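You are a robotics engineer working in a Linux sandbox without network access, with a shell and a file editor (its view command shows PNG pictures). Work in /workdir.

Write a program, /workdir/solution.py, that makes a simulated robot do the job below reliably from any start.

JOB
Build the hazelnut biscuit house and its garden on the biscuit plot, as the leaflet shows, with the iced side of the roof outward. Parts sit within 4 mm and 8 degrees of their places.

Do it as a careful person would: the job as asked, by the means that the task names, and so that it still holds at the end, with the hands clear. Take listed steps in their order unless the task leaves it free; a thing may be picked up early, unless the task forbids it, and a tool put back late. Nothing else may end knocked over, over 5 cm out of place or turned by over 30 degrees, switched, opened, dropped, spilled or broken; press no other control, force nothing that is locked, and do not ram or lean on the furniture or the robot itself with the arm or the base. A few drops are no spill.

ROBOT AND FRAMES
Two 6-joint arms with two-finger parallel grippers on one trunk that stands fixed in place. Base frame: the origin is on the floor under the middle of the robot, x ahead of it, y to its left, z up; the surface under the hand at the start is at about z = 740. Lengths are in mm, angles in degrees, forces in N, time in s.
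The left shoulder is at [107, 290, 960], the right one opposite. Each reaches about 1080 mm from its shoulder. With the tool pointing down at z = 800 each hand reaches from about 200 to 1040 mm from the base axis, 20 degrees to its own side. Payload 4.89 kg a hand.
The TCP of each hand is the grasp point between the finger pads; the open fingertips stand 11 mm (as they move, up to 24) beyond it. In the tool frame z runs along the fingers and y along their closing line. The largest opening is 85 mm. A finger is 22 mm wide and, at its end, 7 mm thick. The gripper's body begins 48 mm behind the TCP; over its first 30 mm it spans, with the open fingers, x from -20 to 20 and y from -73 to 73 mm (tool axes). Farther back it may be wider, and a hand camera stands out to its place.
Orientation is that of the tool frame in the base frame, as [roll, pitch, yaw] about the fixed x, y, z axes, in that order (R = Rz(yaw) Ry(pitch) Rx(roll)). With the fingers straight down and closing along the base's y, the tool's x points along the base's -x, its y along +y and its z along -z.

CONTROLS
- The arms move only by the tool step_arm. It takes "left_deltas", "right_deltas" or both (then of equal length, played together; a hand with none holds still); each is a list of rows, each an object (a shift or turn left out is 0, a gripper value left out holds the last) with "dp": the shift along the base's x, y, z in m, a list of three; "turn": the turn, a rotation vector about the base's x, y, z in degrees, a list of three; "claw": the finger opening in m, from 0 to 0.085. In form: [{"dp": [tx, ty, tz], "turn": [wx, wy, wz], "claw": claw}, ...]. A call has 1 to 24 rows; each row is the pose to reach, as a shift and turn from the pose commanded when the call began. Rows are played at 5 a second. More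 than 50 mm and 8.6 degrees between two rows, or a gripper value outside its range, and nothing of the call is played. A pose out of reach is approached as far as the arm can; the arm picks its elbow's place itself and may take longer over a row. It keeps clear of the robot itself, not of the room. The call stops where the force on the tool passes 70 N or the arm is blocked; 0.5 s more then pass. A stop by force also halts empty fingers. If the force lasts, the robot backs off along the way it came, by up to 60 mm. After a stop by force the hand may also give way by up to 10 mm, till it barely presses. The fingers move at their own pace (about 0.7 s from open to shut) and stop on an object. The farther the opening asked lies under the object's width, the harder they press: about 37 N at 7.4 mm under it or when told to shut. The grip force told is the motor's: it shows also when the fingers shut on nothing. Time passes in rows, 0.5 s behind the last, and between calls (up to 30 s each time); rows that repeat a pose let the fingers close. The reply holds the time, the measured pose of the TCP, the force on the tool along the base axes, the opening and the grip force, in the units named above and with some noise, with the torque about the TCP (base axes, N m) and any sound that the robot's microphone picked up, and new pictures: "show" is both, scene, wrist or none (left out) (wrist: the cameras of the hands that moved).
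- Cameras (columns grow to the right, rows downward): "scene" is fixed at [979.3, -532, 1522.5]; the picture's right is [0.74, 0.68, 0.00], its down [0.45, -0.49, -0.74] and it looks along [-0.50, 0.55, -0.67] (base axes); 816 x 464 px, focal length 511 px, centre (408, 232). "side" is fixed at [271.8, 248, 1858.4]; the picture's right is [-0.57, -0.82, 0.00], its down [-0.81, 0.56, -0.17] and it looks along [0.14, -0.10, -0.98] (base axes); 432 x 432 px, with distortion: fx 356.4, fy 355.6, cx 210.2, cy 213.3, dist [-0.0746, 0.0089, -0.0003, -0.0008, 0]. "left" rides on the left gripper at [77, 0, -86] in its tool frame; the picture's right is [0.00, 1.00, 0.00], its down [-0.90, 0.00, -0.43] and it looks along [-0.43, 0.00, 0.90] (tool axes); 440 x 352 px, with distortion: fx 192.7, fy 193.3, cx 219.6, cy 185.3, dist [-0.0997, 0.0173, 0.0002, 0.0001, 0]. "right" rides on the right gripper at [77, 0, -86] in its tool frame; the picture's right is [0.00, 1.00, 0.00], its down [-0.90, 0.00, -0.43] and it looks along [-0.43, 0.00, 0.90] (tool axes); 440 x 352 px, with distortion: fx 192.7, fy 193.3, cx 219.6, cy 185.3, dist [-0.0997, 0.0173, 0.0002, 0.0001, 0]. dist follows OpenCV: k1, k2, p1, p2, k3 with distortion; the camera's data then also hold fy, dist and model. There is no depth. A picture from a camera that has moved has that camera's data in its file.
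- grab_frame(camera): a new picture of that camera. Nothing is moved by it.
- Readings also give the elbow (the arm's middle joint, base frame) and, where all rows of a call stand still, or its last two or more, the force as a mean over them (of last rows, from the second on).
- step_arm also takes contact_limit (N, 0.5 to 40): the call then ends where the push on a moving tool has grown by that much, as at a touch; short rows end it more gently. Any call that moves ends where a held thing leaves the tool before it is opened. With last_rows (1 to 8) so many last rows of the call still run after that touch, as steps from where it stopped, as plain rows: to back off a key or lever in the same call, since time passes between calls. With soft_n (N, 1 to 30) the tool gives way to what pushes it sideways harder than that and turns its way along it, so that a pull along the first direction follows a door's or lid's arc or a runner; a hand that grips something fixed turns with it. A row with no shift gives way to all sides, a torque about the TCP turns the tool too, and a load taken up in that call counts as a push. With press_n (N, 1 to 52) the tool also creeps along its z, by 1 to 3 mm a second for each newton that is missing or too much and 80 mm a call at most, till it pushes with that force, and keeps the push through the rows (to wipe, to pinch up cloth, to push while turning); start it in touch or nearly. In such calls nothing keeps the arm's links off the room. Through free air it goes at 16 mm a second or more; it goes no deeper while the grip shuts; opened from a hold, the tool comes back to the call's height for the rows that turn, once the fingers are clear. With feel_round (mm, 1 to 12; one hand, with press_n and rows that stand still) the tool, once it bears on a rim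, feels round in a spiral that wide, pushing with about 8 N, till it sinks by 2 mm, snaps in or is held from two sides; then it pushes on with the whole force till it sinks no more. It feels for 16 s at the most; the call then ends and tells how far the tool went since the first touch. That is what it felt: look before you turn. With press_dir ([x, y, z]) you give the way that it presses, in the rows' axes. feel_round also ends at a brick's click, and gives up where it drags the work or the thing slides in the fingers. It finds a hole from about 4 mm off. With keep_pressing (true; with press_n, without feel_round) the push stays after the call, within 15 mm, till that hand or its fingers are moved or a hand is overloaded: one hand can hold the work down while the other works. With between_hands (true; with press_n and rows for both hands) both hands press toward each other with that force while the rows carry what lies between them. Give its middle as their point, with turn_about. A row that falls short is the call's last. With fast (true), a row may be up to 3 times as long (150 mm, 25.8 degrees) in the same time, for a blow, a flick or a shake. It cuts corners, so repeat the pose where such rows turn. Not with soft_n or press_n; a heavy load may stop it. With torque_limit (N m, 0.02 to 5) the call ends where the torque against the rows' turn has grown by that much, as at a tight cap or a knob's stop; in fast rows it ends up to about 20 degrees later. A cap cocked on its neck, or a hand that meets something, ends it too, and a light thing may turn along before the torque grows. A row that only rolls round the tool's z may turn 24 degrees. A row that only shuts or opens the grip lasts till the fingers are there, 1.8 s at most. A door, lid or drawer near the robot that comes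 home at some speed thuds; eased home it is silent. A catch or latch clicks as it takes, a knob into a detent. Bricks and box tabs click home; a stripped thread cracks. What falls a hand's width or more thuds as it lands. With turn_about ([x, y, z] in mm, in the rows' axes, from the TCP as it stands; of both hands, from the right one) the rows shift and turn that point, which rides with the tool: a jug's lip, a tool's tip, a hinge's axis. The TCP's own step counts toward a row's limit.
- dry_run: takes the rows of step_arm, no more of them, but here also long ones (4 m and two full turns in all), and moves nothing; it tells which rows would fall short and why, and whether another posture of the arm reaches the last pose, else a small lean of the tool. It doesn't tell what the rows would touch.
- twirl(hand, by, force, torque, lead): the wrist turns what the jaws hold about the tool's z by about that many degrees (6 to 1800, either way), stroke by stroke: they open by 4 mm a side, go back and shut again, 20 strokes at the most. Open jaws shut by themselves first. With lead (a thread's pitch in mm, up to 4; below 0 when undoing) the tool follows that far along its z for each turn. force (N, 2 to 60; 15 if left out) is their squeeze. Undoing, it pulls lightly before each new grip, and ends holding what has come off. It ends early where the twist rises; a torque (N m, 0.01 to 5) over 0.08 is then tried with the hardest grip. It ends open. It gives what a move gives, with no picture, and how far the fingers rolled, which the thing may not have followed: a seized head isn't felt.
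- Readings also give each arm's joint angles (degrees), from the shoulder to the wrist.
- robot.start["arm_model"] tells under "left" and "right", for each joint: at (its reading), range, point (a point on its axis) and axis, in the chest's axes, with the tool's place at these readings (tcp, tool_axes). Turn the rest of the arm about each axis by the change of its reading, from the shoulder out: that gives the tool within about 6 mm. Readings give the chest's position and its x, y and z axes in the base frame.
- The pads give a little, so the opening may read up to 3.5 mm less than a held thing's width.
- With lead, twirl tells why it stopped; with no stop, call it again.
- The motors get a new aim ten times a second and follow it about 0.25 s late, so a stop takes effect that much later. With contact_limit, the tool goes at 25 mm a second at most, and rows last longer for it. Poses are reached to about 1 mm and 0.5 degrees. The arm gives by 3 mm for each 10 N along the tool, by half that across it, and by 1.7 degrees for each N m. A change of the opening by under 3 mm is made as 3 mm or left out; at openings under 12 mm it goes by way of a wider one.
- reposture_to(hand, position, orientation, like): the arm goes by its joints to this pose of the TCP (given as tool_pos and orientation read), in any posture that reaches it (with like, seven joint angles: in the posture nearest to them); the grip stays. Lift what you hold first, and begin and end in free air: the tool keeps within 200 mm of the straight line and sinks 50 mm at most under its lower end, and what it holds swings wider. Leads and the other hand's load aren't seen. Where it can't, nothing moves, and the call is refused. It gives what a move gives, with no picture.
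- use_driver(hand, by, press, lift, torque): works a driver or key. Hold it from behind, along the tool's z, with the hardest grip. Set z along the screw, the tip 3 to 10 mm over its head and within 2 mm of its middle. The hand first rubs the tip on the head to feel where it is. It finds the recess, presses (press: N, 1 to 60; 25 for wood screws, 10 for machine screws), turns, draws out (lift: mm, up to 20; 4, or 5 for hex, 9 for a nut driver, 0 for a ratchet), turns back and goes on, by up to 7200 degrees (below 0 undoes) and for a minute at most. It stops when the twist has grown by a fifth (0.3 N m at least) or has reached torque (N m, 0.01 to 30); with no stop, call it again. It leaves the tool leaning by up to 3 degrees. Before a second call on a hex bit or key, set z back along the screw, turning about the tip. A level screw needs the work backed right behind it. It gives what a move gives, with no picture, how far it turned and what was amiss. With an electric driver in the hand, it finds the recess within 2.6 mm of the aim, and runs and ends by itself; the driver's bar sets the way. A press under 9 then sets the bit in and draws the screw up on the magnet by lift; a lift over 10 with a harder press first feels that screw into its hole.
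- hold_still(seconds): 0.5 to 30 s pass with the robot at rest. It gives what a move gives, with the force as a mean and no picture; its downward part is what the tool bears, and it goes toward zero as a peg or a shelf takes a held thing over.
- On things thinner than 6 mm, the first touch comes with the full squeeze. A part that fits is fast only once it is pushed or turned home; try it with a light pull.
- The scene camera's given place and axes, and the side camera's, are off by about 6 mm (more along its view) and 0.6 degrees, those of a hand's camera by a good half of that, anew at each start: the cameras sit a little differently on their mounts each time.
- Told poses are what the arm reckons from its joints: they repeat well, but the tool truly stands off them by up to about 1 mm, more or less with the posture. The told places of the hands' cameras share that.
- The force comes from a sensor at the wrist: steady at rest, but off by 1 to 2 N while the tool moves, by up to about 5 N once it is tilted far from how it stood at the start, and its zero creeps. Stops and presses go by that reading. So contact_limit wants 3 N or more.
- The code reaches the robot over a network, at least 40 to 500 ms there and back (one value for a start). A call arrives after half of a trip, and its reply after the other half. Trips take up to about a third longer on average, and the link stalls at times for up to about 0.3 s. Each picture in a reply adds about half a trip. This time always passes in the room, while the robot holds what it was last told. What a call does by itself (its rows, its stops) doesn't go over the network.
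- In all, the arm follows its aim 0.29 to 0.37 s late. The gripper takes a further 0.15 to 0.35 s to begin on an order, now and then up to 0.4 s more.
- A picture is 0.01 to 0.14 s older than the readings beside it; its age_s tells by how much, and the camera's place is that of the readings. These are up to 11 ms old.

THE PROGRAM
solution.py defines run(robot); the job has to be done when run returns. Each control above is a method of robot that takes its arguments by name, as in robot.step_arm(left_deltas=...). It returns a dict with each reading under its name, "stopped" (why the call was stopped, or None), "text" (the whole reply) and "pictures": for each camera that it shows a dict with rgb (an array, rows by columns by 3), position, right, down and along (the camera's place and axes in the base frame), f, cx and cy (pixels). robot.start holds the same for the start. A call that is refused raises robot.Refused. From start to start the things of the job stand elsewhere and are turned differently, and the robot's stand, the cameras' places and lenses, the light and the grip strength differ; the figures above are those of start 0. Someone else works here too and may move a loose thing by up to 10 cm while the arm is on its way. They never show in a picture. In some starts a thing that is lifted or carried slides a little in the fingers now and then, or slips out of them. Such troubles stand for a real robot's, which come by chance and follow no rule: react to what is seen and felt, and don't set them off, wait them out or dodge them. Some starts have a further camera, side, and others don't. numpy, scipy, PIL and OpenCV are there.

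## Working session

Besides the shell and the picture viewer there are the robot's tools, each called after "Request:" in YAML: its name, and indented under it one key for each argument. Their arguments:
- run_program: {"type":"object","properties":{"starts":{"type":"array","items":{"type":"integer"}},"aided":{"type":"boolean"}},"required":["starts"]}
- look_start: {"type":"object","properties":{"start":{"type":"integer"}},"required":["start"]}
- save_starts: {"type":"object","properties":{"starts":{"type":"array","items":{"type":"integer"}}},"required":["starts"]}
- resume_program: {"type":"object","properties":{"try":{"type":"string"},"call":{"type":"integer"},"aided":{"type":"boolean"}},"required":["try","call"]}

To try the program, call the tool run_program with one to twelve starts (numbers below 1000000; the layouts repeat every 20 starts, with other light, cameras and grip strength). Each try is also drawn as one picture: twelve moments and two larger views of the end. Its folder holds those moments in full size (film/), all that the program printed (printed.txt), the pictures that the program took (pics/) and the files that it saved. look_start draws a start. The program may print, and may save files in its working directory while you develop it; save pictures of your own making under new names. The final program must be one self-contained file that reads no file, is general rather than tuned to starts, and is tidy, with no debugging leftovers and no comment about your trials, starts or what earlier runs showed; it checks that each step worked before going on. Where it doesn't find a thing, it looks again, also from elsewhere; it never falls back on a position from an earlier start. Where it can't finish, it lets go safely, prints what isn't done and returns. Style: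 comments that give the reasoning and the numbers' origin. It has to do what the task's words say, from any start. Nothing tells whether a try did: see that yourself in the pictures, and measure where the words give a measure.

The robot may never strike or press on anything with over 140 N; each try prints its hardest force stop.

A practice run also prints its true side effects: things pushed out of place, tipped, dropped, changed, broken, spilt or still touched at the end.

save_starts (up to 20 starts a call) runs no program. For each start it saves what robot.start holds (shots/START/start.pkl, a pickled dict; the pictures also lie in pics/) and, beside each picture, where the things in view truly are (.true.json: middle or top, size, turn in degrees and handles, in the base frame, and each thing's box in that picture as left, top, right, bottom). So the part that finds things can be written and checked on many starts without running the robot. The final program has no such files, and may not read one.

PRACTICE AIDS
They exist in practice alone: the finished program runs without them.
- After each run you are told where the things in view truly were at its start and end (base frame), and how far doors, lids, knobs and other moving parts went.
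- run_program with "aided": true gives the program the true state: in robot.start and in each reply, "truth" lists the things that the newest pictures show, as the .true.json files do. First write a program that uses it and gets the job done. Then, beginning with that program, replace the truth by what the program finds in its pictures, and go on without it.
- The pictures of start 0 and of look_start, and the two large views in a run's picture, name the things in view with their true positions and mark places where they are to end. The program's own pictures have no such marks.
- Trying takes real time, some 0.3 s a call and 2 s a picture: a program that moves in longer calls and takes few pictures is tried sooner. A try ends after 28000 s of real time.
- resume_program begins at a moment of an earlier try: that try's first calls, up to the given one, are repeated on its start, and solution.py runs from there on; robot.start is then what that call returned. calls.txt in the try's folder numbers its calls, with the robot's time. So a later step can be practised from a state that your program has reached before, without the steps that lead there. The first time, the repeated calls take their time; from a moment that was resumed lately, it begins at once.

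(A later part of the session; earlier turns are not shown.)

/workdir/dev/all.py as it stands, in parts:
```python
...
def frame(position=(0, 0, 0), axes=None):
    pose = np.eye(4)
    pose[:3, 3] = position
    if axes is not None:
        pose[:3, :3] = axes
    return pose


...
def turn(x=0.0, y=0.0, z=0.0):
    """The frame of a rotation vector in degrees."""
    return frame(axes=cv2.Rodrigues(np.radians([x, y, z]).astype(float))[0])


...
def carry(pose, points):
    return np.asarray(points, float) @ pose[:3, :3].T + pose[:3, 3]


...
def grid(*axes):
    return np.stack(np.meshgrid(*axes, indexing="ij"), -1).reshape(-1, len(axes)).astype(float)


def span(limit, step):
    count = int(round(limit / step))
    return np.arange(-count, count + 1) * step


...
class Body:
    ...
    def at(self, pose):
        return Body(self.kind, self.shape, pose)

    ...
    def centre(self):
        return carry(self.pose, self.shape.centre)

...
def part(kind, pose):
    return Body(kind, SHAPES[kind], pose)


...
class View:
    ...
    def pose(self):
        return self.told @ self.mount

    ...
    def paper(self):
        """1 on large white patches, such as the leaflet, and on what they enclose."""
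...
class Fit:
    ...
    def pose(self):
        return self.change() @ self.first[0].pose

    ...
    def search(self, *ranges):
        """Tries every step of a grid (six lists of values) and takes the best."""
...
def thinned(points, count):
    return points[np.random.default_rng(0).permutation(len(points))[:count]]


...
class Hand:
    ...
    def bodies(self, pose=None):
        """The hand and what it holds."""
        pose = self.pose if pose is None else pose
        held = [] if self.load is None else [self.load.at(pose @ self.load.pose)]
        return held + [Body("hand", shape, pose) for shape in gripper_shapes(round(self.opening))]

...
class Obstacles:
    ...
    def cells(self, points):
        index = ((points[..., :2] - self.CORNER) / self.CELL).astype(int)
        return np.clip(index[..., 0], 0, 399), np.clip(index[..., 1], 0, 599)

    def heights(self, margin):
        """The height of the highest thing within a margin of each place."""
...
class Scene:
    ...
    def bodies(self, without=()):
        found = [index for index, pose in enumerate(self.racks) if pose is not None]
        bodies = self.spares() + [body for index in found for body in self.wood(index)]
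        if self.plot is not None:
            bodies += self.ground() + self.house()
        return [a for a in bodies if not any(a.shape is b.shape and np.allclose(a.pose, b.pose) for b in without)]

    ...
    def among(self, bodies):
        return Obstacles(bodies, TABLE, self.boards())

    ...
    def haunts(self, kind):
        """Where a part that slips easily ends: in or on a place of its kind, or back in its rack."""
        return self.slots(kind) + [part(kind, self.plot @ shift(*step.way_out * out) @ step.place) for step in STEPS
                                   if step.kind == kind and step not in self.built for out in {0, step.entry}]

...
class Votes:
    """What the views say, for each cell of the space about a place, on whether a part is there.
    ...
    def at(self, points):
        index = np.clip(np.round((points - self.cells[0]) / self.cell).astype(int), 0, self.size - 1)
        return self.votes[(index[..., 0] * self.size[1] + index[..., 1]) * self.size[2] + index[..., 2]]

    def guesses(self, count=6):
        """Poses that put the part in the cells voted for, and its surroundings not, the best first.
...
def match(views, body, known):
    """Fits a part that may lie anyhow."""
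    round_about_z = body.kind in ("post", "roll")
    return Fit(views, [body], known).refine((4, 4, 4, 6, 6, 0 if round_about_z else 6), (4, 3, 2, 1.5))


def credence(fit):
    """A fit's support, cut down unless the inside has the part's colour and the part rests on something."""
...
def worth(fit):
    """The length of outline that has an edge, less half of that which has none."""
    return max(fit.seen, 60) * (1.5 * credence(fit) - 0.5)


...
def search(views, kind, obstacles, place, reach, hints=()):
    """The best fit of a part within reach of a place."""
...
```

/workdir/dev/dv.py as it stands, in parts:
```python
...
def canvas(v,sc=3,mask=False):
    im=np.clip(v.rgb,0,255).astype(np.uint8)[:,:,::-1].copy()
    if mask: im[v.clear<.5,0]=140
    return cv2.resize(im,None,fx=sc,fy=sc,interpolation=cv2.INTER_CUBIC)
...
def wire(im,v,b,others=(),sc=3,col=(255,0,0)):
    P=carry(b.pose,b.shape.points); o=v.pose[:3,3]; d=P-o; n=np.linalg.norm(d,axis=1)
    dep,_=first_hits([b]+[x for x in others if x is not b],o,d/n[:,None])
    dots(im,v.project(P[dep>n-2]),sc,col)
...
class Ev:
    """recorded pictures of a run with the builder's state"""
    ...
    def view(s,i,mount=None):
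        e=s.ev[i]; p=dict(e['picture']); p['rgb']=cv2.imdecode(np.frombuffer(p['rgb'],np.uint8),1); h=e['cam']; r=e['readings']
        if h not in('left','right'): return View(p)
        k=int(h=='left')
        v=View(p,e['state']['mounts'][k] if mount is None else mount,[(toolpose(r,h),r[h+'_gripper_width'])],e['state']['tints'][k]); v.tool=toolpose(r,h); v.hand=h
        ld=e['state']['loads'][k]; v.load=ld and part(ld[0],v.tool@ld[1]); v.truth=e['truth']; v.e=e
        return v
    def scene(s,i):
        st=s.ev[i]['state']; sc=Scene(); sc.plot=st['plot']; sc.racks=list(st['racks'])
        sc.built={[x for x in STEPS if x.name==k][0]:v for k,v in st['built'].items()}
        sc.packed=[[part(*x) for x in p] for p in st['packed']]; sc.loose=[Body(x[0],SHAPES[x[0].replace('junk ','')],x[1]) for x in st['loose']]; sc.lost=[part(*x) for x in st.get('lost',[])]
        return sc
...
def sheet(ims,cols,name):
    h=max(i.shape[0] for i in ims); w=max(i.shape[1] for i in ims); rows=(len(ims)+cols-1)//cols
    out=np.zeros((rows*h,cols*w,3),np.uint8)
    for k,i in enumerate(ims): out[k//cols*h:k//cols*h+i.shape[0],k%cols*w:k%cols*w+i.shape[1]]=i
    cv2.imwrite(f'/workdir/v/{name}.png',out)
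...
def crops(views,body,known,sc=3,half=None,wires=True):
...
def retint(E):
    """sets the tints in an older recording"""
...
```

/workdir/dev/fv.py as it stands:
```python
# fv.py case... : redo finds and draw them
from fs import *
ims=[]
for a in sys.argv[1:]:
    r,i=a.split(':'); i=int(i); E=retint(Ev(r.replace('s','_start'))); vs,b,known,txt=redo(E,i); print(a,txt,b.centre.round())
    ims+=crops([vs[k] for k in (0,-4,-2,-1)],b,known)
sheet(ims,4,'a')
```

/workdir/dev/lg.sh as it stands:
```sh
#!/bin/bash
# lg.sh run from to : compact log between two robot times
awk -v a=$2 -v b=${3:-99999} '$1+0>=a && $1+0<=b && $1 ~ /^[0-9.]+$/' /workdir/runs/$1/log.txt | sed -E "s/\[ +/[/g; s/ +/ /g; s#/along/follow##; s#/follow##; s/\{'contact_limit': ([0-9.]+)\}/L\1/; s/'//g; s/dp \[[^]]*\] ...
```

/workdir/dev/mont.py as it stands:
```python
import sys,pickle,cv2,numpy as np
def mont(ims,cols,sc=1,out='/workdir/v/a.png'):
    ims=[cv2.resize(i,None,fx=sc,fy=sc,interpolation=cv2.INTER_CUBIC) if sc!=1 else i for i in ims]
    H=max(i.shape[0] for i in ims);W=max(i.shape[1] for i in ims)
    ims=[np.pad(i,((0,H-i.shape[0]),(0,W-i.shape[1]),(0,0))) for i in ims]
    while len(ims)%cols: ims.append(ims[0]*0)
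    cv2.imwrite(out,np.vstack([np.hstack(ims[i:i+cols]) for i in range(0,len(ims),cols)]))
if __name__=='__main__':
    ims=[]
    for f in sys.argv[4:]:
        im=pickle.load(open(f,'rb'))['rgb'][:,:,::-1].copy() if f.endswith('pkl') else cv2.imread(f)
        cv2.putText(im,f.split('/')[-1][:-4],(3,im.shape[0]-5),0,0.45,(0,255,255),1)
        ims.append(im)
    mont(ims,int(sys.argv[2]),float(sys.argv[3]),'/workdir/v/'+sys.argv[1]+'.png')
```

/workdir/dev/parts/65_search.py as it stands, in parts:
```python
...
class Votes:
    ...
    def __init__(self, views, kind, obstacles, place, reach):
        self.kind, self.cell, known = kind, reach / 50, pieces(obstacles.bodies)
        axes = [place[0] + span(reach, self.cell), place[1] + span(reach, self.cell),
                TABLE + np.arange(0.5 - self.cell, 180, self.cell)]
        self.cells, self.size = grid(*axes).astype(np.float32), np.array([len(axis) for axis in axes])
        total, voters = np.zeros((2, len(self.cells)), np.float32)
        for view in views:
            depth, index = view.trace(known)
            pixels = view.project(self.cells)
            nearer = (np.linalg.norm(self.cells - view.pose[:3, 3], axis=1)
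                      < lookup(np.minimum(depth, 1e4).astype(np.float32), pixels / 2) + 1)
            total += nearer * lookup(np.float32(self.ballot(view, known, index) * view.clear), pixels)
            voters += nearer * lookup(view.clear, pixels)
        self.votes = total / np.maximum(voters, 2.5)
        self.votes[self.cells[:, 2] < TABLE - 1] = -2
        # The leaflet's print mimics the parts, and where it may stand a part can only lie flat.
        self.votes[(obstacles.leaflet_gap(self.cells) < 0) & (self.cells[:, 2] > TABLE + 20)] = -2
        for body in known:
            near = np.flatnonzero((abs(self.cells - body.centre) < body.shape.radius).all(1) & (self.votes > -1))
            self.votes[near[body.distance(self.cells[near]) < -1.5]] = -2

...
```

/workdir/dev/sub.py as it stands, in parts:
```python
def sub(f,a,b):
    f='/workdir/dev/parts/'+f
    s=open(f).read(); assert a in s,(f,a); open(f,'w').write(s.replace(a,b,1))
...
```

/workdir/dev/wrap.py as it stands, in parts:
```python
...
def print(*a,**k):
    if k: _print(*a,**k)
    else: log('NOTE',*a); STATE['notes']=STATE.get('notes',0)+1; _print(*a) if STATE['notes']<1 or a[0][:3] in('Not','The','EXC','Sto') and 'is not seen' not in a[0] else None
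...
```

```bash
cd /workdir/runs; for d in 02[679]_* 030_*; do grep -B1 -E "TROUBLE (the arm fell short)" $d/log.txt | grep -E "#[0-9]+ [lr] " | sed -E "s/\[ +/[/g; s/ +/ /g; s#/along/follow##; s/ F \[.*\] w/ w/" | sed "s/^/$d/" ; done | cut -c1-170 | head -20
```

```text
030_start1 1090.4 #542 r along/follow/follow 15 dp [-61.09 45.66 19.38] -> [278. 177.4 837. ] [-157.6 18.2 173. ] w 85.1 0.0 
030_start1 1133.6 #562 l along/follow/follow 14 dp [-92.57 -61.22 -57.68] -> [213. 104.9 825.4] [152.5 4.7 89.9] w 85.1 0.1 
030_start1 1170.9 #580 r along/follow/follow 15 dp [-61.83 45.47 19.08] -> [277.7 177.3 837.5] [-157.5 18.1 173.7] w 85.1 0.0 
030_start3 1299.8 #507 r along/follow/follow 6 dp [-44.7 -38.82 -17.17] -> [384.6 -65.4 802.2] [-180. -59.8 -7.5] w 21.8 0.1 
030_start3 3722.3 #1436 r along/follow/follow 18 dp [-20.9 512.6 -276.32] -> [329.1 69.4 830.8] [161.6 41.3 113.3] w 74.5 0.0 
030_start3 3744.1 #1444 r along/follow/follow 23 dp [-39.79 561.21 -307.79] -> [314.1 72.1 824.3] [-154.3 -33.3 -81.4] w 74.5 0.1 
030_start3 3941.2 #1530 r along/follow/follow 18 dp [-25.6 510.68 -279.26] -> [325.9 53.2 835.8] [160.9 45.1 115.8] w 74.5 0.1 
030_start3 3963.3 #1539 r along/follow/follow 24 dp [-42.9 556.78 -314.85] -> [312.4 57.9 824.1] [-149.8 -34.6 -83.9] w 74.5 0.1 
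030_start3 4638.9 #1807 r along/follow/follow 9 dp [-82.51 5.8 28. ] -> [391.2 224.5 848. ] [-165.6 20.3 132.3] w 85.3 0.2 
```

```bash
cd /workdir/dev; python3 fv.py 030s3:199 030s17:183; W=170 ./lg.sh 030_start3 1850 1900 | head -20
```

```text
030s3:199 chimney c1 0.50 c 0.51/0.51/301 d1 0 dold 369 z747 [680. -15. 747.]
030s17:183 chimney c1 0.44 c 0.55/0.55/116 d1 14 dold 50 z756 [876. 124. 756.]
 1852.9 #744 picture 197 right find/look_about/views/view
 1852.9 #745 r along/follow 9 -> [561. -318.6 860.1] [-153.7 23.7 -174.4] F [0.3 -0.8 -1.8] w 85.3 0.0 
 1856.3 #746 picture 198 right find/look_about/views/view
 1856.3 #747 r along/follow 9 -> [561.7 -402.8 860.4] [153.6 24. 174.3] F [-1.6 -0.4 -1.7] w 85.3 0.1 
 1859.8 #748 picture 199 right find/look_about/views/view
 1859.8 NOTE found chimney [559. -363. 769.] up [-1. -0. -0.01] err None pictures to 199
 1859.8 ===== chimney
 1859.8 #749 r along/follow 11 -> [349.2 -429.8 1099.8] [-179.9 -0.2 179.9] F [-0.7 -0.1 -1.5] w 85.3 0.1 
 1872.3 NOTE relay (right, np.float64(18.0), array([0., 0., 1.]), array([540., -251., 829.]))
 1872.3 #751 r along/follow 15 -> [519.1 -403.4 842.2] [-179.9 -0.3 96.5] F [-0.4 -0.5 -0.8] w 31.6 0.0 
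 1887.8 #752 picture 200 right seize/close_views/views/view
 1887.8 #753 r along/follow 5 -> [608.1 -393.3 841.3] [-179.9 -0.3 96.5] F [-1.6 -0.4 -1.2] w 31.6 0.0 
 1890.5 #754 picture 201 right seize/close_views/views/view
 1890.5 #755 r along/follow 5 -> [560.2 -367.9 809.5] [179.9 -0.6 96.1] F [-0.8 -0.5 -0.9] w 31.6 0.0 
 1893.2 #756 r feel/follow 10 L4 -> [560.7 -367.3 785.2] [179.8 -0.6 96.1] F [-0.8 -0.6 -0.1] w 31.6 0.2 TOUCH 10
 1896.4 #757 r along/follow 5 -> [560.6 -368.2 809.2] [179.9 -0.6 96.1] F [-0.4 -0.1 -1.1] w 31.6 0.1 
 1898.4 #758 r feel/follow 10 L4 -> [561.2 -367.2 785.1] [-180. -0.1 96.1] F [-1.1 -0.7 0.1] w 31.6 0.1 TOUCH 10
```

View /workdir/v/a.png

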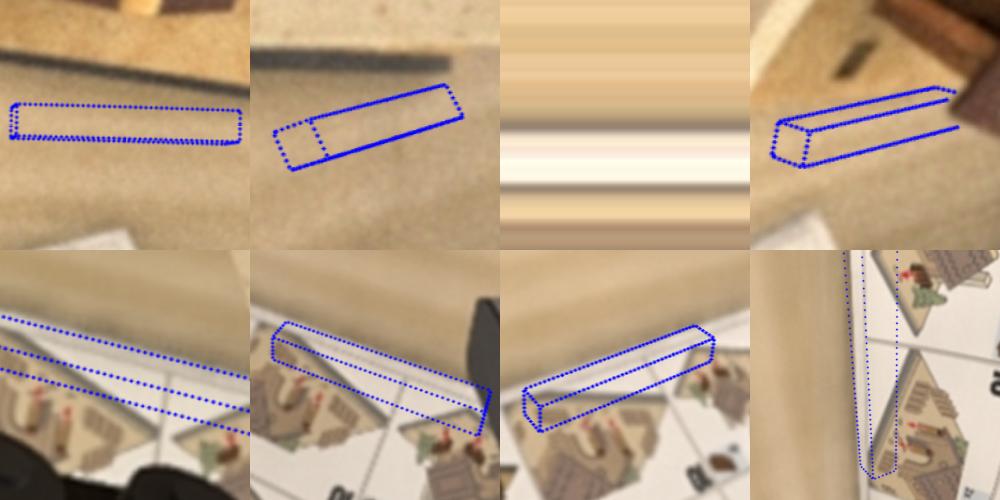

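```bash
cd /workdir/dev; grep -E "SIMULATED|picture (18[0-9]|19[0-9]) |bring" ../runs/030_start3/log.txt | awk '$1>1780 && $1<1860' | cut -c1-170 | sed -E "s/\[ +/[/g; s/ +/ /g" | head -8;  grep -E "SIMULATED|picture |bring" ../runs/030_start17/log.txt | awk '$1>994 && $1<1060' | cut -c1-170 | sed -E "s/\[ +/[/g; s/ +/ /g" | head -8; python3 - <<'EOF'
from dv import *
ims=[]
for r,ii in (('030_start3',(190,195,199)),('030_start17',(141,143,145))):
    E=retint(Ev(r))
    for i in ii:
        im=canvas(E.view(i),1); cv2.putText(im,str(i),(33,14),0,.5,(0,0,255),1); ims.append(im[:290,30:410])
sheet(ims,3,'a')
EOF
```

```text
 1782.0 #714 picture 186 left build/close_views/views/view
 1784.6 #716 picture 187 left build/close_views/views/view
 1794.8 #719 picture 188 right seize/close_views/views/view
 1797.5 #721 picture 189 right seize/close_views/views/view
 1807.4 NOTE SIMULATED DROP ['work', 'build', 'bring', 'along'] 13 25
 1807.4 #726 r bring/along/follow 16 dp [1.4 317.45 70.74] -> [611.1 -159.4 985.7] [179.9 0.2 172.7] F [-0.7 -0.8 -0.9] w 21.8 0.0 
 1817.6 #730 picture 190 right find/look_about/views/view
 1820.7 #732 picture 191 right find/look_about/views/view
 994.1 #466 picture 139 left build/close_views/views/view
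 1003.3 #469 picture 140 right seize/close_views/views/view
 1005.1 #471 picture 141 right seize/close_views/views/view
 1016.1 NOTE SIMULATED DROP ['work', 'build', 'bring', 'along'] 17 25
 1016.1 #478 r bring/along/follow 20 dp [-10.33 360.62 90.16] -> [688.6 63.4 1005.5] [179.8 -0.2 -178.9] F [0.1 1.2 -0.1] w 21.6 0.1 ['heard: thud']
 1033.2 #483 picture 142 left find/look_about/views/view
 1035.8 #485 picture 143 left find/look_about/views/view
 1039.5 #487 picture 144 left find/look_about/views/view
```

View /workdir/v/a.png

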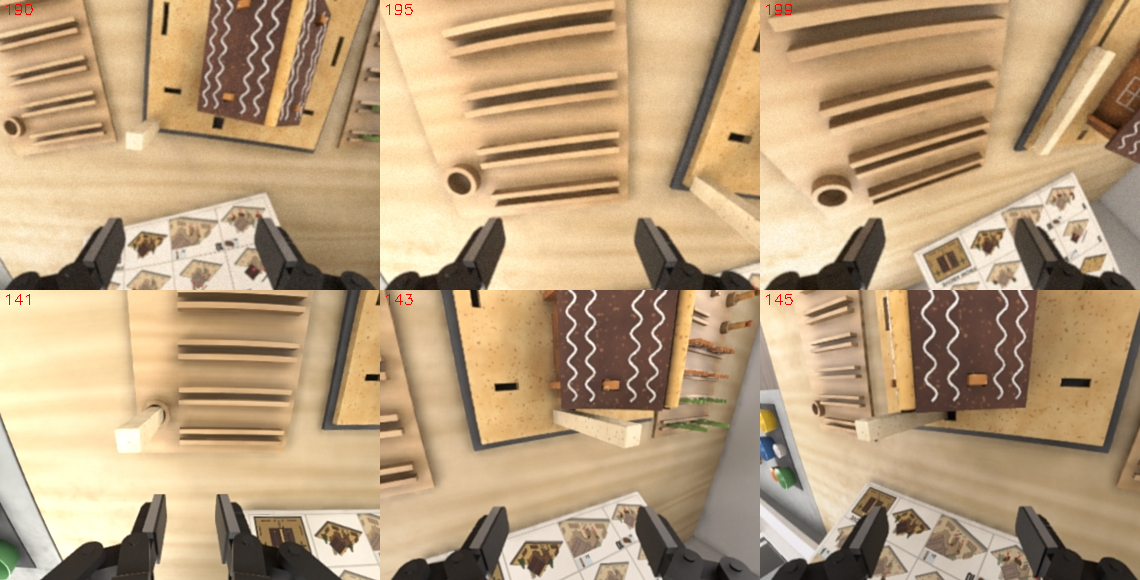

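```bash
cd /workdir/dev; cat fs.py; sed -n 60,110p dv.py; sed -n 8,16p parts/65_search.py; sed -n 34,134p parts/20_see.py
```

```text
# fs.py every : redo recorded finds offline; compare with truth / old result
from dv import *
import re
TRUE={'wall':'biscuit wall','roof':'roof panel','foot':'fir tree foot','crown':'fir tree crown','post':'gate post','fence':'biscuit fence'}
def finds(r):
    return [(int(m.group(2)),m.group(1)) for l in open(f'/workdir/runs/{r}/log.txt') for m in [re.search(r'NOTE found (.*?) \[.*pictures to (\d+)',l)] if m]
def findviews(E,i):
    j=i
    while 'find' in E.ev[j-1]['by'] and E.ev[j-1]['step']==E.ev[i]['step'] and i-j<9: j-=1
    return j,[E.view(k) for k in range(j,i+1)]
def redo(E,i):
    j,vs=findviews(E,i); sc=E.scene(j); lost=sc.lost[-1]; known=sc.bodies(); hints=[lost]+sc.haunts(lost.kind)
    f=search(vs[:5],lost.kind,sc.among(known),lost.centre[:2],170,hints); c1=credence(f); seen=lost.at(f.pose)
    g=search(vs,lost.kind,sc.among(known),seen.centre,100,hints+[seen]); b=lost.at(g.pose)
    old=E.scene(min(i+1,len(E.ev)-1)); old=min(old.loose+old.lost+old.house(),key=lambda x:np.linalg.norm(x.centre-b.centre)+1e3*(x.shape is not b.shape))
    return vs,b,known,'%s c1 %.2f c %.2f/%.2f/%.0f d1 %.0f dold %.0f z%.0f'%(lost.kind,c1,credence(g),g.support,g.seen,np.linalg.norm(seen.centre-b.centre),np.linalg.norm(old.centre-b.centre),b.centre[2])
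if __name__=='__main__':
  for r in sys.argv[1:]:
    E=retint(Ev(r)); last=None; n=0
    for i,kind in finds(r):
        n=n+1 if last==(kind,E.ev[i]['step']) else 0; last=(kind,E.ev[i]['step'])
        if n<1 or kind=='chimney' and n<4: print(r[9:],i,redo(E,i)[3],flush=True)
    """recorded pictures of a run with the builder's state"""
    def __init__(s,run):
        d=pickle.load(open(glob.glob(f'/workdir/runs/{run}/events.pkl')[0],'rb')); s.ev=d['events']; s.start=d['start']
    def view(s,i,mount=None):
        e=s.ev[i]; p=dict(e['picture']); p['rgb']=cv2.imdecode(np.frombuffer(p['rgb'],np.uint8),1); h=e['cam']; r=e['readings']
        if h not in('left','right'): return View(p)
        k=int(h=='left')
        v=View(p,e['state']['mounts'][k] if mount is None else mount,[(toolpose(r,h),r[h+'_gripper_width'])],e['state']['tints'][k]); v.tool=toolpose(r,h); v.hand=h
        ld=e['state']['loads'][k]; v.load=ld and part(ld[0],v.tool@ld[1]); v.truth=e['truth']; v.e=e
        return v
    def scene(s,i):
        st=s.ev[i]['state']; sc=Scene(); sc.plot=st['plot']; sc.racks=list(st['racks'])
        sc.built={[x for x in STEPS if x.name==k][0]:v for k,v in st['built'].items()}
        sc.packed=[[part(*x) for x in p] for p in st['packed']]; sc.loose=[Body(x[0],SHAPES[x[0].replace('junk ','')],x[1]) for x in st['loose']]; sc.lost=[part(*x) for x in st.get('lost',[])]
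        return sc
    def draw(s,i,sc=2,wires=True,mask=False):
        v=s.view(i); im=canvas(v,sc,mask); bs=s.scene(i).bodies()+([v.load] if getattr(v,'load',None) else [])
        if wires:
            for b in bs:
                if b.kind not in('rack','board'): wire(im,v,b,bs,sc,(255,0,0))
        cv2.putText(im,f"{i} {s.ev[i]['step']} {s.ev[i]['by'][-3:-1]}",(5,18),0,.55,(0,0,255),2)
        return im
def sheet(ims,cols,name):
    h=max(i.shape[0] for i in ims); w=max(i.shape[1] for i in ims); rows=(len(ims)+cols-1)//cols
    out=np.zeros((rows*h,cols*w,3),np.uint8)
    for k,i in enumerate(ims): out[k//cols*h:k//cols*h+i.shape[0],k%cols*w:k%cols*w+i.shape[1]]=i
    cv2.imwrite(f'/workdir/v/{name}.png',out)
def put(h,pose,w):
    j=np.zeros(7); j[h.real]=h.solve(pose)
    h.readings.update({h.side+'_tool_pos':pose[:3,3],h.side+'_orientation':Rotation.from_matrix(pose[:3,:3]).as_euler('xyz',degrees=True),h.side+'_gripper_width':w,h.side+'_joint angles':j})
class Fake:
    def __init__(s,start): s.start=start
    def dry_run(s,**k): return {'text':'ok'}
    class Refused(Exception): pass
def builder(E,i):
    b=Builder(Fake(E.start)); b.scene=E.scene(i); b.hands[0].readings.update(E.ev[i]['readings']); st=E.ev[i]['state']
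    for h,m,t,l in zip(b.hands,st['mounts'],st['tints'],st['loads']): h.mount=m; h.tint=t; h.load=l and part(*l)
    return b
def crops(views,body,known,sc=3,half=None,wires=True):
    ims=[]
    for v in views:
        im=canvas(v,sc)
        if wires:
            for p in pieces([body]): wire(im,v,p,known,sc)
        h=half or int(sc*(body.shape.radius+12)*v.focal[0]/np.linalg.norm(body.centre-v.pose[:3,3]))
        c=((v.project(body.centre)+.5)*sc); 
        ims.append(cv2.resize(cv2.getRectSubPix(im,(2*h,2*h),(float(c[0]),float(c[1]))),(250,250),interpolation=cv2.INTER_AREA))
    return ims
_EV={}
def case(a):
    """builder at the moment after a find; the found part is loose"""
    that it sees in another.  It abstains where a known thing hides the cell or has that colour.
    The chimney has the wood's colour, so for it the votes go to edges that nothing known explains.
    """

    def __init__(self, views, kind, obstacles, place, reach):
        self.kind, self.cell, known = kind, reach / 50, pieces(obstacles.bodies)
        axes = [place[0] + span(reach, self.cell), place[1] + span(reach, self.cell),
                TABLE + np.arange(0.5 - self.cell, 180, self.cell)]
        self.cells, self.size = grid(*axes).astype(np.float32), np.array([len(axis) for axis in axes])
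# ----------------------------------------------------------------------------- pictures

class View:
    """A picture with its camera; `mount` is the correction found for the camera's told pose."""

    def __init__(self, picture, mount=np.eye(4), hands=(), tint=(0.0, 0.0)):
        self.rgb = np.asarray(picture["rgb"], np.float32)
        self.told = frame(picture["position"], np.array([picture[k] for k in ("right", "down", "along")], float).T)
        self.mount, self.tint = mount, tint
        self.focal = np.array([picture["f"], picture.get("fy", picture["f"])], float)
        self.middle = np.array([picture["cx"], picture["cy"]], float)
        self.distortion = np.array(picture.get("dist", [0] * 5), float)
        self.maps = {}
        self.clear = self._mask(hands)

    @property
    def pose(self):
        return self.told @ self.mount

    def project(self, points, camera=None):
        local = carry(inverse(self.pose if camera is None else camera), points)
        flat = np.clip(local[..., :2] / np.maximum(local[..., 2:], 1e-3), -3, 3)
        x, y = flat[..., 0], flat[..., 1]
        r2 = x * x + y * y
        k1, k2, p1, p2, _ = self.distortion
        skew = np.stack([2 * p1 * x * y + p2 * (r2 + 2 * x * x), p1 * (r2 + 2 * y * y) + 2 * p2 * x * y], -1)
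        near = np.minimum(r2, 3.0)                  # the lens model holds only inside the picture
        return (flat * (1 + k1 * near + k2 * near * near)[..., None] + skew) * self.focal + self.middle

    def trace(self, bodies):
        """For every second pixel, the distance to the body that it should show and that body's index."""
        rows, columns = (np.arange(0, size, 2) for size in self.clear.shape)
        pixels = np.ascontiguousarray(grid(rows, columns)[:, None, ::-1])
        lens = np.array([[self.focal[0], 0, self.middle[0]], [0, self.focal[1], self.middle[1]], [0, 0, 1]])
        flat = cv2.undistortPoints(pixels, lens, self.distortion)[:, 0]
        rays = unit(np.c_[flat, np.ones(len(flat))]) @ self.pose[:3, :3].T
        return (a.reshape(len(rows), -1) for a in first_hits(bodies, self.pose[:3, 3], rays))

    def hues(self):
        """Log red/green, log blue/green and log brightness, each about 0 on the table's wood."""
        logs = np.log(cv2.GaussianBlur(self.rgb, (0, 0), 0.6) + 8)
        green = logs[..., 1]
        return (logs[..., 0] - green - 0.125 - self.tint[0], logs[..., 2] - green + 0.24 - self.tint[1],
                green - np.percentile(green[self.clear > 0], 70))

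    def likeness(self, colour):
        """For each pixel, from 0 to 1, how well it fits a kind of biscuit.

        All the wood lies on the line red = -blue / 2, lit or shaded.  Orange and chocolate
        lie 0.12 and 0.17 to its red side, green far to the other, and the golden rods are
        0.24 less blue than the table.  The pale wafer differs from wood in brightness alone.
        """
        if not self.maps:
            red, blue, light = self.hues()
            off_wood = red + blue / 2

            def ramp(value, zero, one):
                return np.clip((value - zero) / (one - zero), 0, 1)

            self.maps = {
                "biscuit": ramp(light, -1.3, 0.0),
                "orange": ramp(off_wood, 0.02, 0.09) * ramp(red, 0.07, 0.19) * ramp(blue, 0.0, -0.12),
                "dark": ramp(off_wood, 0.03, 0.11) * ramp(blue, -0.12, -0.02) * ramp(light, -0.1, -0.5),
                "green": ramp(off_wood, -0.12, -0.36),
                "golden": ramp(blue, -0.08, -0.24) * ramp(off_wood, 0.1, 0.03) * ramp(red, -0.1, -0.02)
                          * ramp(light, -1.0, -0.6),
                "pale": ramp(light, -0.6, 0.3) * ramp(blue, -0.14, -0.06)}
            # White lines of icing, 2 mm wide, belong to the biscuit on both sides of them.
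            white = cv2.dilate(ramp(blue, 0.0, 0.08) * ramp(light, -0.8, -0.45), np.ones((3, 3)))
            white = np.maximum(white, ramp(abs(off_wood), 0.04, 0.08))
            for name in ("orange", "dark", "green"):
                closed = cv2.morphologyEx(self.maps[name], cv2.MORPH_CLOSE, np.ones((7, 7)))
                self.maps[name] = np.maximum(self.maps[name], np.minimum(closed, white))
        return self.maps[colour]

    def paper(self):
        """1 on large white patches, such as the leaflet, and on what they enclose."""
        _, blue, light = self.hues()
        white = cv2.dilate(np.uint8((blue > 0.11) & (light > -0.6) & (self.clear > 0)), np.ones((5, 5)))
        mask = np.zeros_like(self.clear)
        for patch in cv2.findContours(white, cv2.RETR_EXTERNAL, cv2.CHAIN_APPROX_SIMPLE)[0]:
            if min(cv2.minAreaRect(patch)[1]) > 40:     # twice as wide as the chimney in a close view
                cv2.fillPoly(mask, [patch], 1)
        return mask

    def edginess(self):
        """For each pixel, from 0 to 1, how near it lies to a sharp step in colour."""
        smooth = cv2.GaussianBlur(self.rgb, (0, 0), 1.0)
        slope = np.linalg.norm(np.concatenate(np.gradient(smooth, axis=(0, 1)), 2), axis=2)
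        return cv2.GaussianBlur(np.clip((slope - 3) / 6, 0, 1), (0, 0), 1.0)

    def _mask(self, hands):
        """1 where the picture shows the room, 0 on the hands and on the rim."""
        mask = np.zeros(self.rgb.shape[:2], np.uint8)
        for tool, opening in hands:
            for least, most in np.delete(gripper_boxes(opening), [1, 2, 3], 0):     # those lie behind the camera
                corners = self.project(carry(tool, grid(*zip(least, most))))
                cv2.fillConvexPoly(mask, cv2.convexHull(np.round(corners).astype(np.int32)), 1)
        mask[[0, -1]] = mask[:, [0, -1]] = 1
        return 1 - cv2.dilate(mask, np.ones((7, 7), np.uint8)).astype(np.float32)
```

```bash
cd /workdir/dev; cat parts/25_fit.py; python3 - <<'EOF'
from dv import *
import os
for d in sorted(glob.glob('/workdir/runs/0[12][0-9]_*')+glob.glob('/workdir/runs/030_*')):
    if not os.path.exists(d+'/events.pkl'): continue
    try: E=Ev(d.split('/')[-1])
    except Exception as e: continue
    s=[]
    for i,e in enumerate(E.ev):
        l=e['state'].get('lost')
        if 'find' in e['by'] and l and l[0][0]=='chimney' and 'find' not in E.ev[i-1]['by']: s.append(i)
    if s: print(d.split('/')[-1],s)
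EOF
```

```text
FAINT = ("golden", "pale")      # too like the plot or the wood to go by colour alone: any edge counts


class Outline:
    """The edge points of a body that a view shows, in the body's frame.

    A part counts with its silhouette only, since its faces differ little in shade; the
    plot counts with all rims of its top, since its slots are dark from every side.
    """

    def __init__(self, view, body, others):
        shape, eye = body.shape, view.pose[:3, 3]
        sight = carry(inverse(body.pose), eye) - shape.points
        is_plot = shape is BISCUIT
        if is_plot:
            keep, outward = shape.normals_a[:, 2] > 0.5, shape.normals_b
        else:
            keep = (shape.normals_a * sight).sum(1) * (shape.normals_b * sight).sum(1) < 0
            outward = shape.normals_a + shape.normals_b
        points, tangents, outward, sight = (a[keep] for a in (shape.points, shape.tangents, outward, sight))
        aside = unit(np.cross(tangents, sight))
        aside *= np.sign((aside * outward).sum(1))[:, None]
        depth = np.linalg.norm(sight, axis=1)
        aside *= depth[:, None] / view.focal[0]                     # about one pixel

        pixels = view.project(carry(body.pose, points))
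        along = view.project(carry(body.pose, points + tangents)) - pixels
        normals = unit(along[:, ::-1] * [1, -1])
        normals *= np.sign(((view.project(carry(body.pose, points + aside)) - pixels) * normals).sum(1))[:, None]
        keep = lookup(view.clear, pixels) > 0.9

        bodies = [Body("board", BOARD, body.pose) if is_plot else body] + others
        hues = np.array([b.shape.colour for b in bodies] + [None], object)
        inner_depth, _ = first_hits(others, eye, unit(carry(body.pose, points - aside) - eye))
        outer_depth, outer = first_hits(bodies, eye, unit(carry(body.pose, points + 2 * aside) - eye))
        keep &= np.minimum(inner_depth, outer_depth) > depth - 2
        if is_plot:                                 # only against the dark board is a rim sharp
            keep &= np.array([b.shape is BOARD for b in bodies] + [False])[outer]
        else:
            # The shadows between the racks' rails look like biscuit, so edges there are left out.
            keep &= (hues[outer] != shape.colour) & (hues[outer] != "rail")
        self.view, self.body = view, body
        self.points, self.normals = points[keep], normals[keep]
        # Points crowd on foreshortened edges; under 3 pixels apart they tell the same.
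        self.weights = np.minimum(np.linalg.norm(along[keep], axis=1), 1.0)

    def contrast(self, poses):
        """For each pose of the body, how much more the inside is like it than the outside."""
        likeness = self.view.likeness(self.body.shape.colour)
        pixels = self.view.project(self.points @ np.swapaxes(poses[:, :3, :3], 1, 2) + poses[:, None, :3, 3])
        step = 1.5 * self.normals
        score = lookup(likeness, pixels - step) - lookup(likeness, pixels + step)
        if self.body.shape.colour in FAINT:
            jump = lookup(self.view.rgb, pixels - step) - lookup(self.view.rgb, pixels + step)
            score = score / 2 + np.minimum(np.linalg.norm(jump, axis=-1) / 80, 0.5)
        return score @ self.weights

    def find(self, pixels, reach):
        """The edge next to each pixel, along its normal, and whether there is one."""
        steps = span(reach + 2, 0.5)
        spots = pixels[:, None] + self.normals[:, None] * steps[:, None]
        sideways = self.normals[:, None, ::-1] * [1, -1]
        colours = sum(lookup(self.view.rgb, spots + k * sideways) for k in (-0.7, 0, 0.7)) / 3
        like = lookup(self.view.likeness(self.body.shape.colour), spots)
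        strength = np.linalg.norm(colours[:, 2:] + np.roll(colours, -1, 1)[:, 2:]
                                  - colours[:, :-2] - np.roll(colours, 1, 1)[:, :-2], axis=2)[:, 2:-2] / 3
        before, here, after = strength[:, :-2], strength[:, 1:-1], strength[:, 2:]
        falls = (like[:, :-6] - like[:, 6:])[:, 1:-1]
        if self.body.shape.colour in FAINT:
            falls = np.maximum(falls, 0) + 0.3
        merit = ((here >= before) & (here > after) & (here > 5) & (falls > 0.15)) * falls * np.sqrt(here)
        merit = merit * np.exp(-0.5 * (steps[4:-4] / reach) ** 2)
        rows, best = np.arange(len(pixels)), merit.argmax(1)
        a, b, c = before[rows, best], here[rows, best], after[rows, best]
        offset = steps[4:-4][best] + 0.25 * np.clip((a - c) / np.minimum(a - 2 * b + c, -1e-6), -1, 1)
        return pixels + self.normals * offset[:, None], merit[rows, best] > 0


class Fit:
    """Moves a rigid group of bodies till their edges lie on those in the views."""

    def __init__(self, views, bodies, others=(), about=None):
        self.views, self.first = views, pieces(bodies)
        self.others = pieces([b for b in others if b not in bodies])
        self.about = frame(bodies[0].centre, bodies[0].pose[:3, :3]) if about is None else about
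        self.step = np.zeros(12)                    # of the group about `about`, of the camera
        self.support = self.seen = 0.0

    def change(self, step=None):
        return self.about @ nudge((self.step if step is None else step)[:6]) @ inverse(self.about)

    @property
    def pose(self):
        return self.change() @ self.first[0].pose

    def outlines(self):
        bodies = [b.at(self.change() @ b.pose) for b in self.first]
        return [(old, Outline(view, new, [b for b in bodies if b is not new] + self.others))
                for view in self.views for old, new in zip(self.first, bodies)]

    def search(self, *ranges):
        """Tries every step of a grid (six lists of values) and takes the best."""
        steps = self.step[:6] + grid(*ranges)
        changes = np.tile(np.eye(4), (len(steps), 1, 1))
        changes[:, :3, :3] = Rotation.from_rotvec(steps[:, 3:], degrees=True).as_matrix()
        changes[:, :3, 3] = steps[:, :3]
        changes = self.about @ changes @ inverse(self.about)
        scores = sum(outline.contrast(changes @ body.pose) for body, outline in self.outlines())
        self.step[:6] = steps[np.argmax(scores)]
        return self

    def refine(self, spread, reaches=(3, 2, 1.5), mount=(0,) * 6):
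        """Robust least squares; `spread` is how far each of the six steps may be off, 0 holds it.

        Afterwards `seen` is the length of outline in view, in points, and `support` the share
        of it that has an edge within a pixel.
        """
        spread = np.array([*spread, *mount], float)
        free, prior = np.flatnonzero(spread), self.step.copy()
        for reach in reaches:
            outlines = [(body, outline) for body, outline in self.outlines() if len(outline.points)]
            if not outlines:
                self.support = self.seen = 0.0
                return self

            def pixels(step):
                change, camera = self.change(step), nudge(step[6:])
                return [o.view.project(carry(change @ body.pose, o.points), o.view.pose @ camera)
                        for body, o in outlines]

            edges, found = (np.concatenate(a) for a in zip(
                *(o.find(p, reach) for (_, o), p in zip(outlines, pixels(self.step)))))
            normals, weights = (np.concatenate(a) for a in zip(*((o.normals, o.weights) for _, o in outlines)))

            def misses(step):
                return ((np.concatenate(pixels(step)) - edges) * normals).sum(1)

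            miss = misses(self.step)
            slopes = np.array([(misses(self.step + 0.05 * np.eye(12)[k]) - miss) / 0.05 for k in free])
            slopes, update = slopes.reshape(len(free), len(miss)), np.zeros(len(free))
            for scale in np.array([1.0, 0.6, 0.4, 0.3, 0.25]) * reach:
                # Neighbouring points share their errors, so each counts as good to one pixel only.
                trust = slopes * weights * found / (1 + ((miss + update @ slopes) / scale) ** 2) ** 2
                stiffness = 1 / spread[free] ** 2
                update = np.linalg.solve(trust @ slopes.T + np.diag(stiffness),
                                         stiffness * (prior - self.step)[free] - trust @ miss)
            self.step[free] += update
            self.seen = weights.sum()
            self.support = weights @ (found & (abs(miss + update @ slopes) < 1.0)) / self.seen
        return self

022_start13 [177]
022_start4 [152]
022_start5 [296, 346, 361, 374]
027_start11 [111]
027_start12 [118]
027_start4 [211]
027_start5 [134, 155]
030_start14 [125]
030_start17 [142]
030_start19 [152]
030_start3 [190]
```

```bash
cd /workdir/dev; cat > ch.py <<'EOF'
from dv import *
CASES=[('022_start13',177),('022_start4',152),('022_start5',296),('027_start11',111),('027_start12',118),('027_start4',211),('027_start5',134),('030_start14',125),('030_start17',142),('030_start19',152),('030_start3',190)]
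def load(r,i):
    E=retint(Ev(r)); sc=E.scene(i+4); vs=[E.view(k) for k in range(i,i+5) if 'find' in E.ev[k]['by']]
    return E,sc,vs,sc.lost[0]
if __name__=='__main__':
  ims=[]
  for r,i in CASES if len(sys.argv)<2 else [CASES[int(k)] for k in sys.argv[1:]]:
    E,sc,vs,lost=load(r,i); known=sc.bodies(); t=time.time()
    f=search(vs,'chimney',sc.among(known),lost.centre[:2],170,[lost]+sc.haunts('chimney')); b=lost.at(f.pose)
    print(r,i,len(vs),b.centre.round(),b.pose[2,:3].round(2),'cred %.2f sup %.2f seen %.0f worth %.0f'%(credence(f),f.support,f.seen,worth(f)),'%.0fs'%(time.time()-t),flush=True)
    c=crops([vs[0],vs[2]],b,known); ims+=[cv2.resize(x,(170,170),interpolation=cv2.INTER_AREA) for x in c]
  sheet(ims,6,'a')
EOF
python3 ch.py
```

```text
022_start13 177 5 [ 771. -306.  751.] [0.21 0.98 0.02] cred 0.95 sup 0.95 seen 247 worth 228 6s
022_start4 152 5 [ 512. -194.  815.] [0.   0.01 1.  ] cred 0.86 sup 0.86 seen 217 worth 173 6s
022_start5 296 5 [ 769. -156.  824.] [-0.  0.  1.] cred 0.78 sup 0.78 seen 266 worth 178 5s
027_start11 111 5 [646. -67. 769.] [ 0. -1. -0.] cred 0.17 sup 0.53 seen 40 worth -14 5s
027_start12 118 5 [ 629. -144.  815.] [0.   0.01 1.  ] cred 0.85 sup 0.85 seen 241 worth 188 6s
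027_start4 211 5 [ 511. -193.  814.] [ 0. -0.  1.] cred 0.91 sup 0.91 seen 254 worth 220 6s
027_start5 134 5 [ 697. -300.  757.] [ 1.  0. -0.] cred 0.73 sup 0.73 seen 358 worth 216 6s
030_start14 125 5 [646.  39. 815.] [0. 0. 1.] cred 0.93 sup 0.93 seen 195 worth 176 6s
030_start17 142 5 [895. 113. 757.] [ 0.  1. -0.] cred 0.75 sup 0.75 seen 31 worth 37 5s
030_start19 152 5 [702.   8. 769.] [-0.  1.  0.] cred 0.91 sup 0.91 seen 221 worth 189 6s
030_start3 190 5 [680. -15. 747.] [-0.39  0.92  0.07] cred 0.50 sup 0.50 seen 219 worth 54 6s
```

View /workdir/v/a.png

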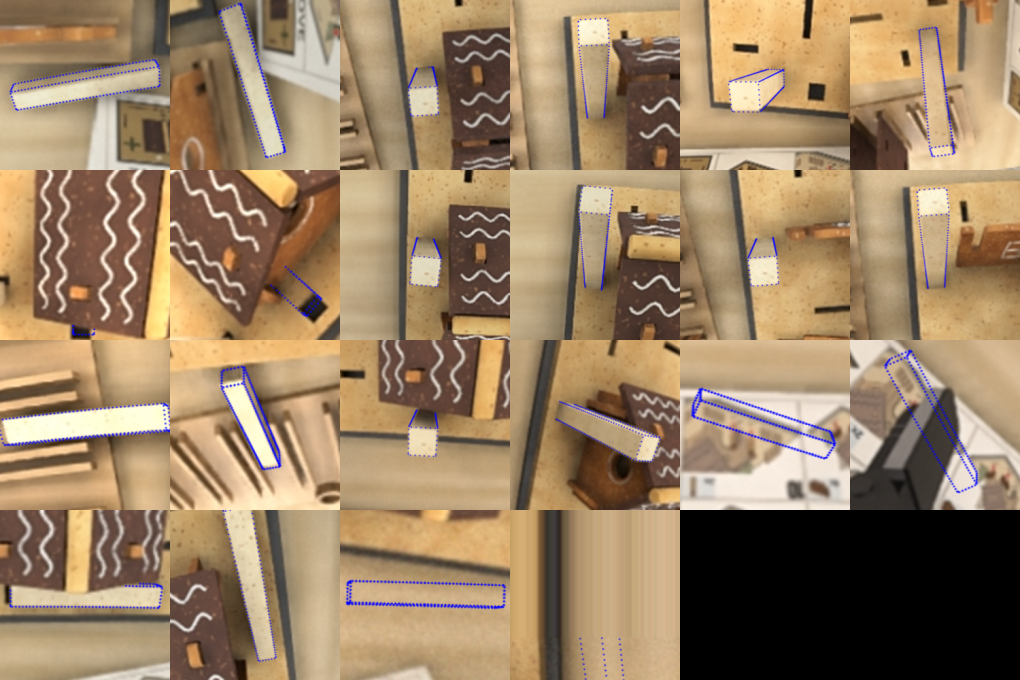

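```bash
cd /workdir/dev; cat > t_ch.py <<'EOF'
from ch import *
ims=[]
for r,i in (CASES[3],CASES[8],CASES[10]):
    E,sc,vs,lost=load(r,i); known=sc.bodies(); obs=sc.among(known)
    for v in vs: v.clear*=1-v.paper()
    V=Votes(vs,'chimney',obs,lost.centre[:2],170)
    P=grid(lost.centre[0]+span(170,3),lost.centre[1]+span(170,3),[0]); P[:,2]=obs.heights(0)[obs.cells(P)]+9
    pts=thinned(SHAPES['chimney'].points,110); best=[]
    for yaw in range(0,90,15):
        s=V.at(carry(turn(z=yaw),pts)+P[:,None]).mean(1); k=np.argmax(s); best.append((s[k],frame(P[k])@turn(z=yaw)))
    s,pose=max(best,key=lambda x:x[0]); f=match(vs,part('chimney',pose),known); b=part('chimney',f.pose)
    g=V.guesses()
    print(r,'upright score %.2f'%s,b.centre.round(),'cred %.2f seen %.0f'%(credence(f),f.seen),'at fit %.2f'%V.at(carry(b.pose,pts)).mean(),'guesses',[(x.centre.round(),round(float(V.at(carry(x.pose,pts)).mean()),2)) for x in g[:3]])
    for v in vs[:3]:
        im=canvas(v,1); wire(im,v,b,known,1); ims.append(im[:270,30:410])
sheet(ims,3,'a')
EOF
python3 t_ch.py
```

```text
027_start11 upright score 0.28 [ 678. -145.  825.] cred 0.90 seen 280 at fit 0.28 guesses [(array([ 783., -140.,  981.]), 0.33), (array([ 781., -136.,  973.]), 0.35), (array([ 786., -138.,  981.]), 0.35)]
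030_start17 upright score 0.21 [ 645. -109.  806.] cred 0.30 seen 224 at fit 0.21 guesses [(array([682., -61., 981.]), 0.35), (array([684., -59., 972.]), 0.33), (array([682., -58., 983.]), 0.31)]
030_start3 upright score 0.26 [ 611. -216.  825.] cred 0.81 seen 274 at fit 0.26 guesses [(array([ 612., -210.,  974.]), 0.31), (array([ 613., -209.,  967.]), 0.32), (array([ 590., -263.,  980.]), 0.31)]
```

View /workdir/v/a.png

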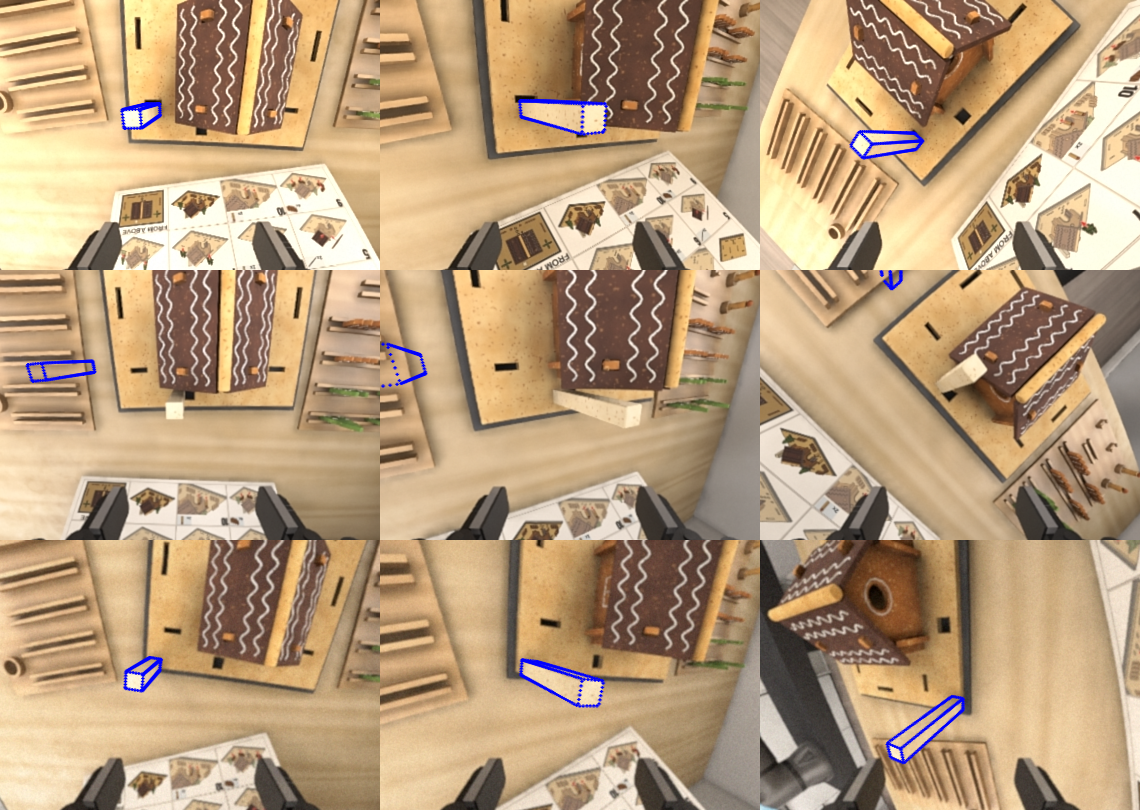

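```bash
cd /workdir/dev; cat sub.py; python3 - <<'EOF'
from sub import *
sub('65_search.py','''        self.votes[self.cells[:, 2] < TABLE - 1] = -2
''','''        self.votes[(self.cells[:, :2] == self.cells[0, :2]).any(1) | (self.cells == self.cells[-1]).any(1)] = 0
        self.votes[self.cells[:, 2] < TABLE - 1] = -2
''')
EOF
python3 ch.py 3 8 10
```

```text
def sub(f,a,b):
    f='/workdir/dev/parts/'+f
    s=open(f).read(); assert a in s,(f,a); open(f,'w').write(s.replace(a,b,1))
def cut(f,a,b,new):
    f='/workdir/dev/parts/'+f
    s=open(f).read(); i=s.index(a); j=s.index(b,i) if b else len(s); open(f,'w').write(s[:i]+new+s[j:])
027_start11 111 5 [763. -56. 747.] [-0.58  0.81  0.06] cred 0.60 sup 0.60 seen 257 worth 104 5s
030_start17 142 5 [687.  66. 823.] [-0.05  0.03 -1.  ] cred 0.32 sup 0.39 seen 184 worth -5 4s
030_start3 190 5 [ 537. -289.  758.] [-0.44 -0.9   0.01] cred 0.51 sup 0.51 seen 340 worth 89 4s
```

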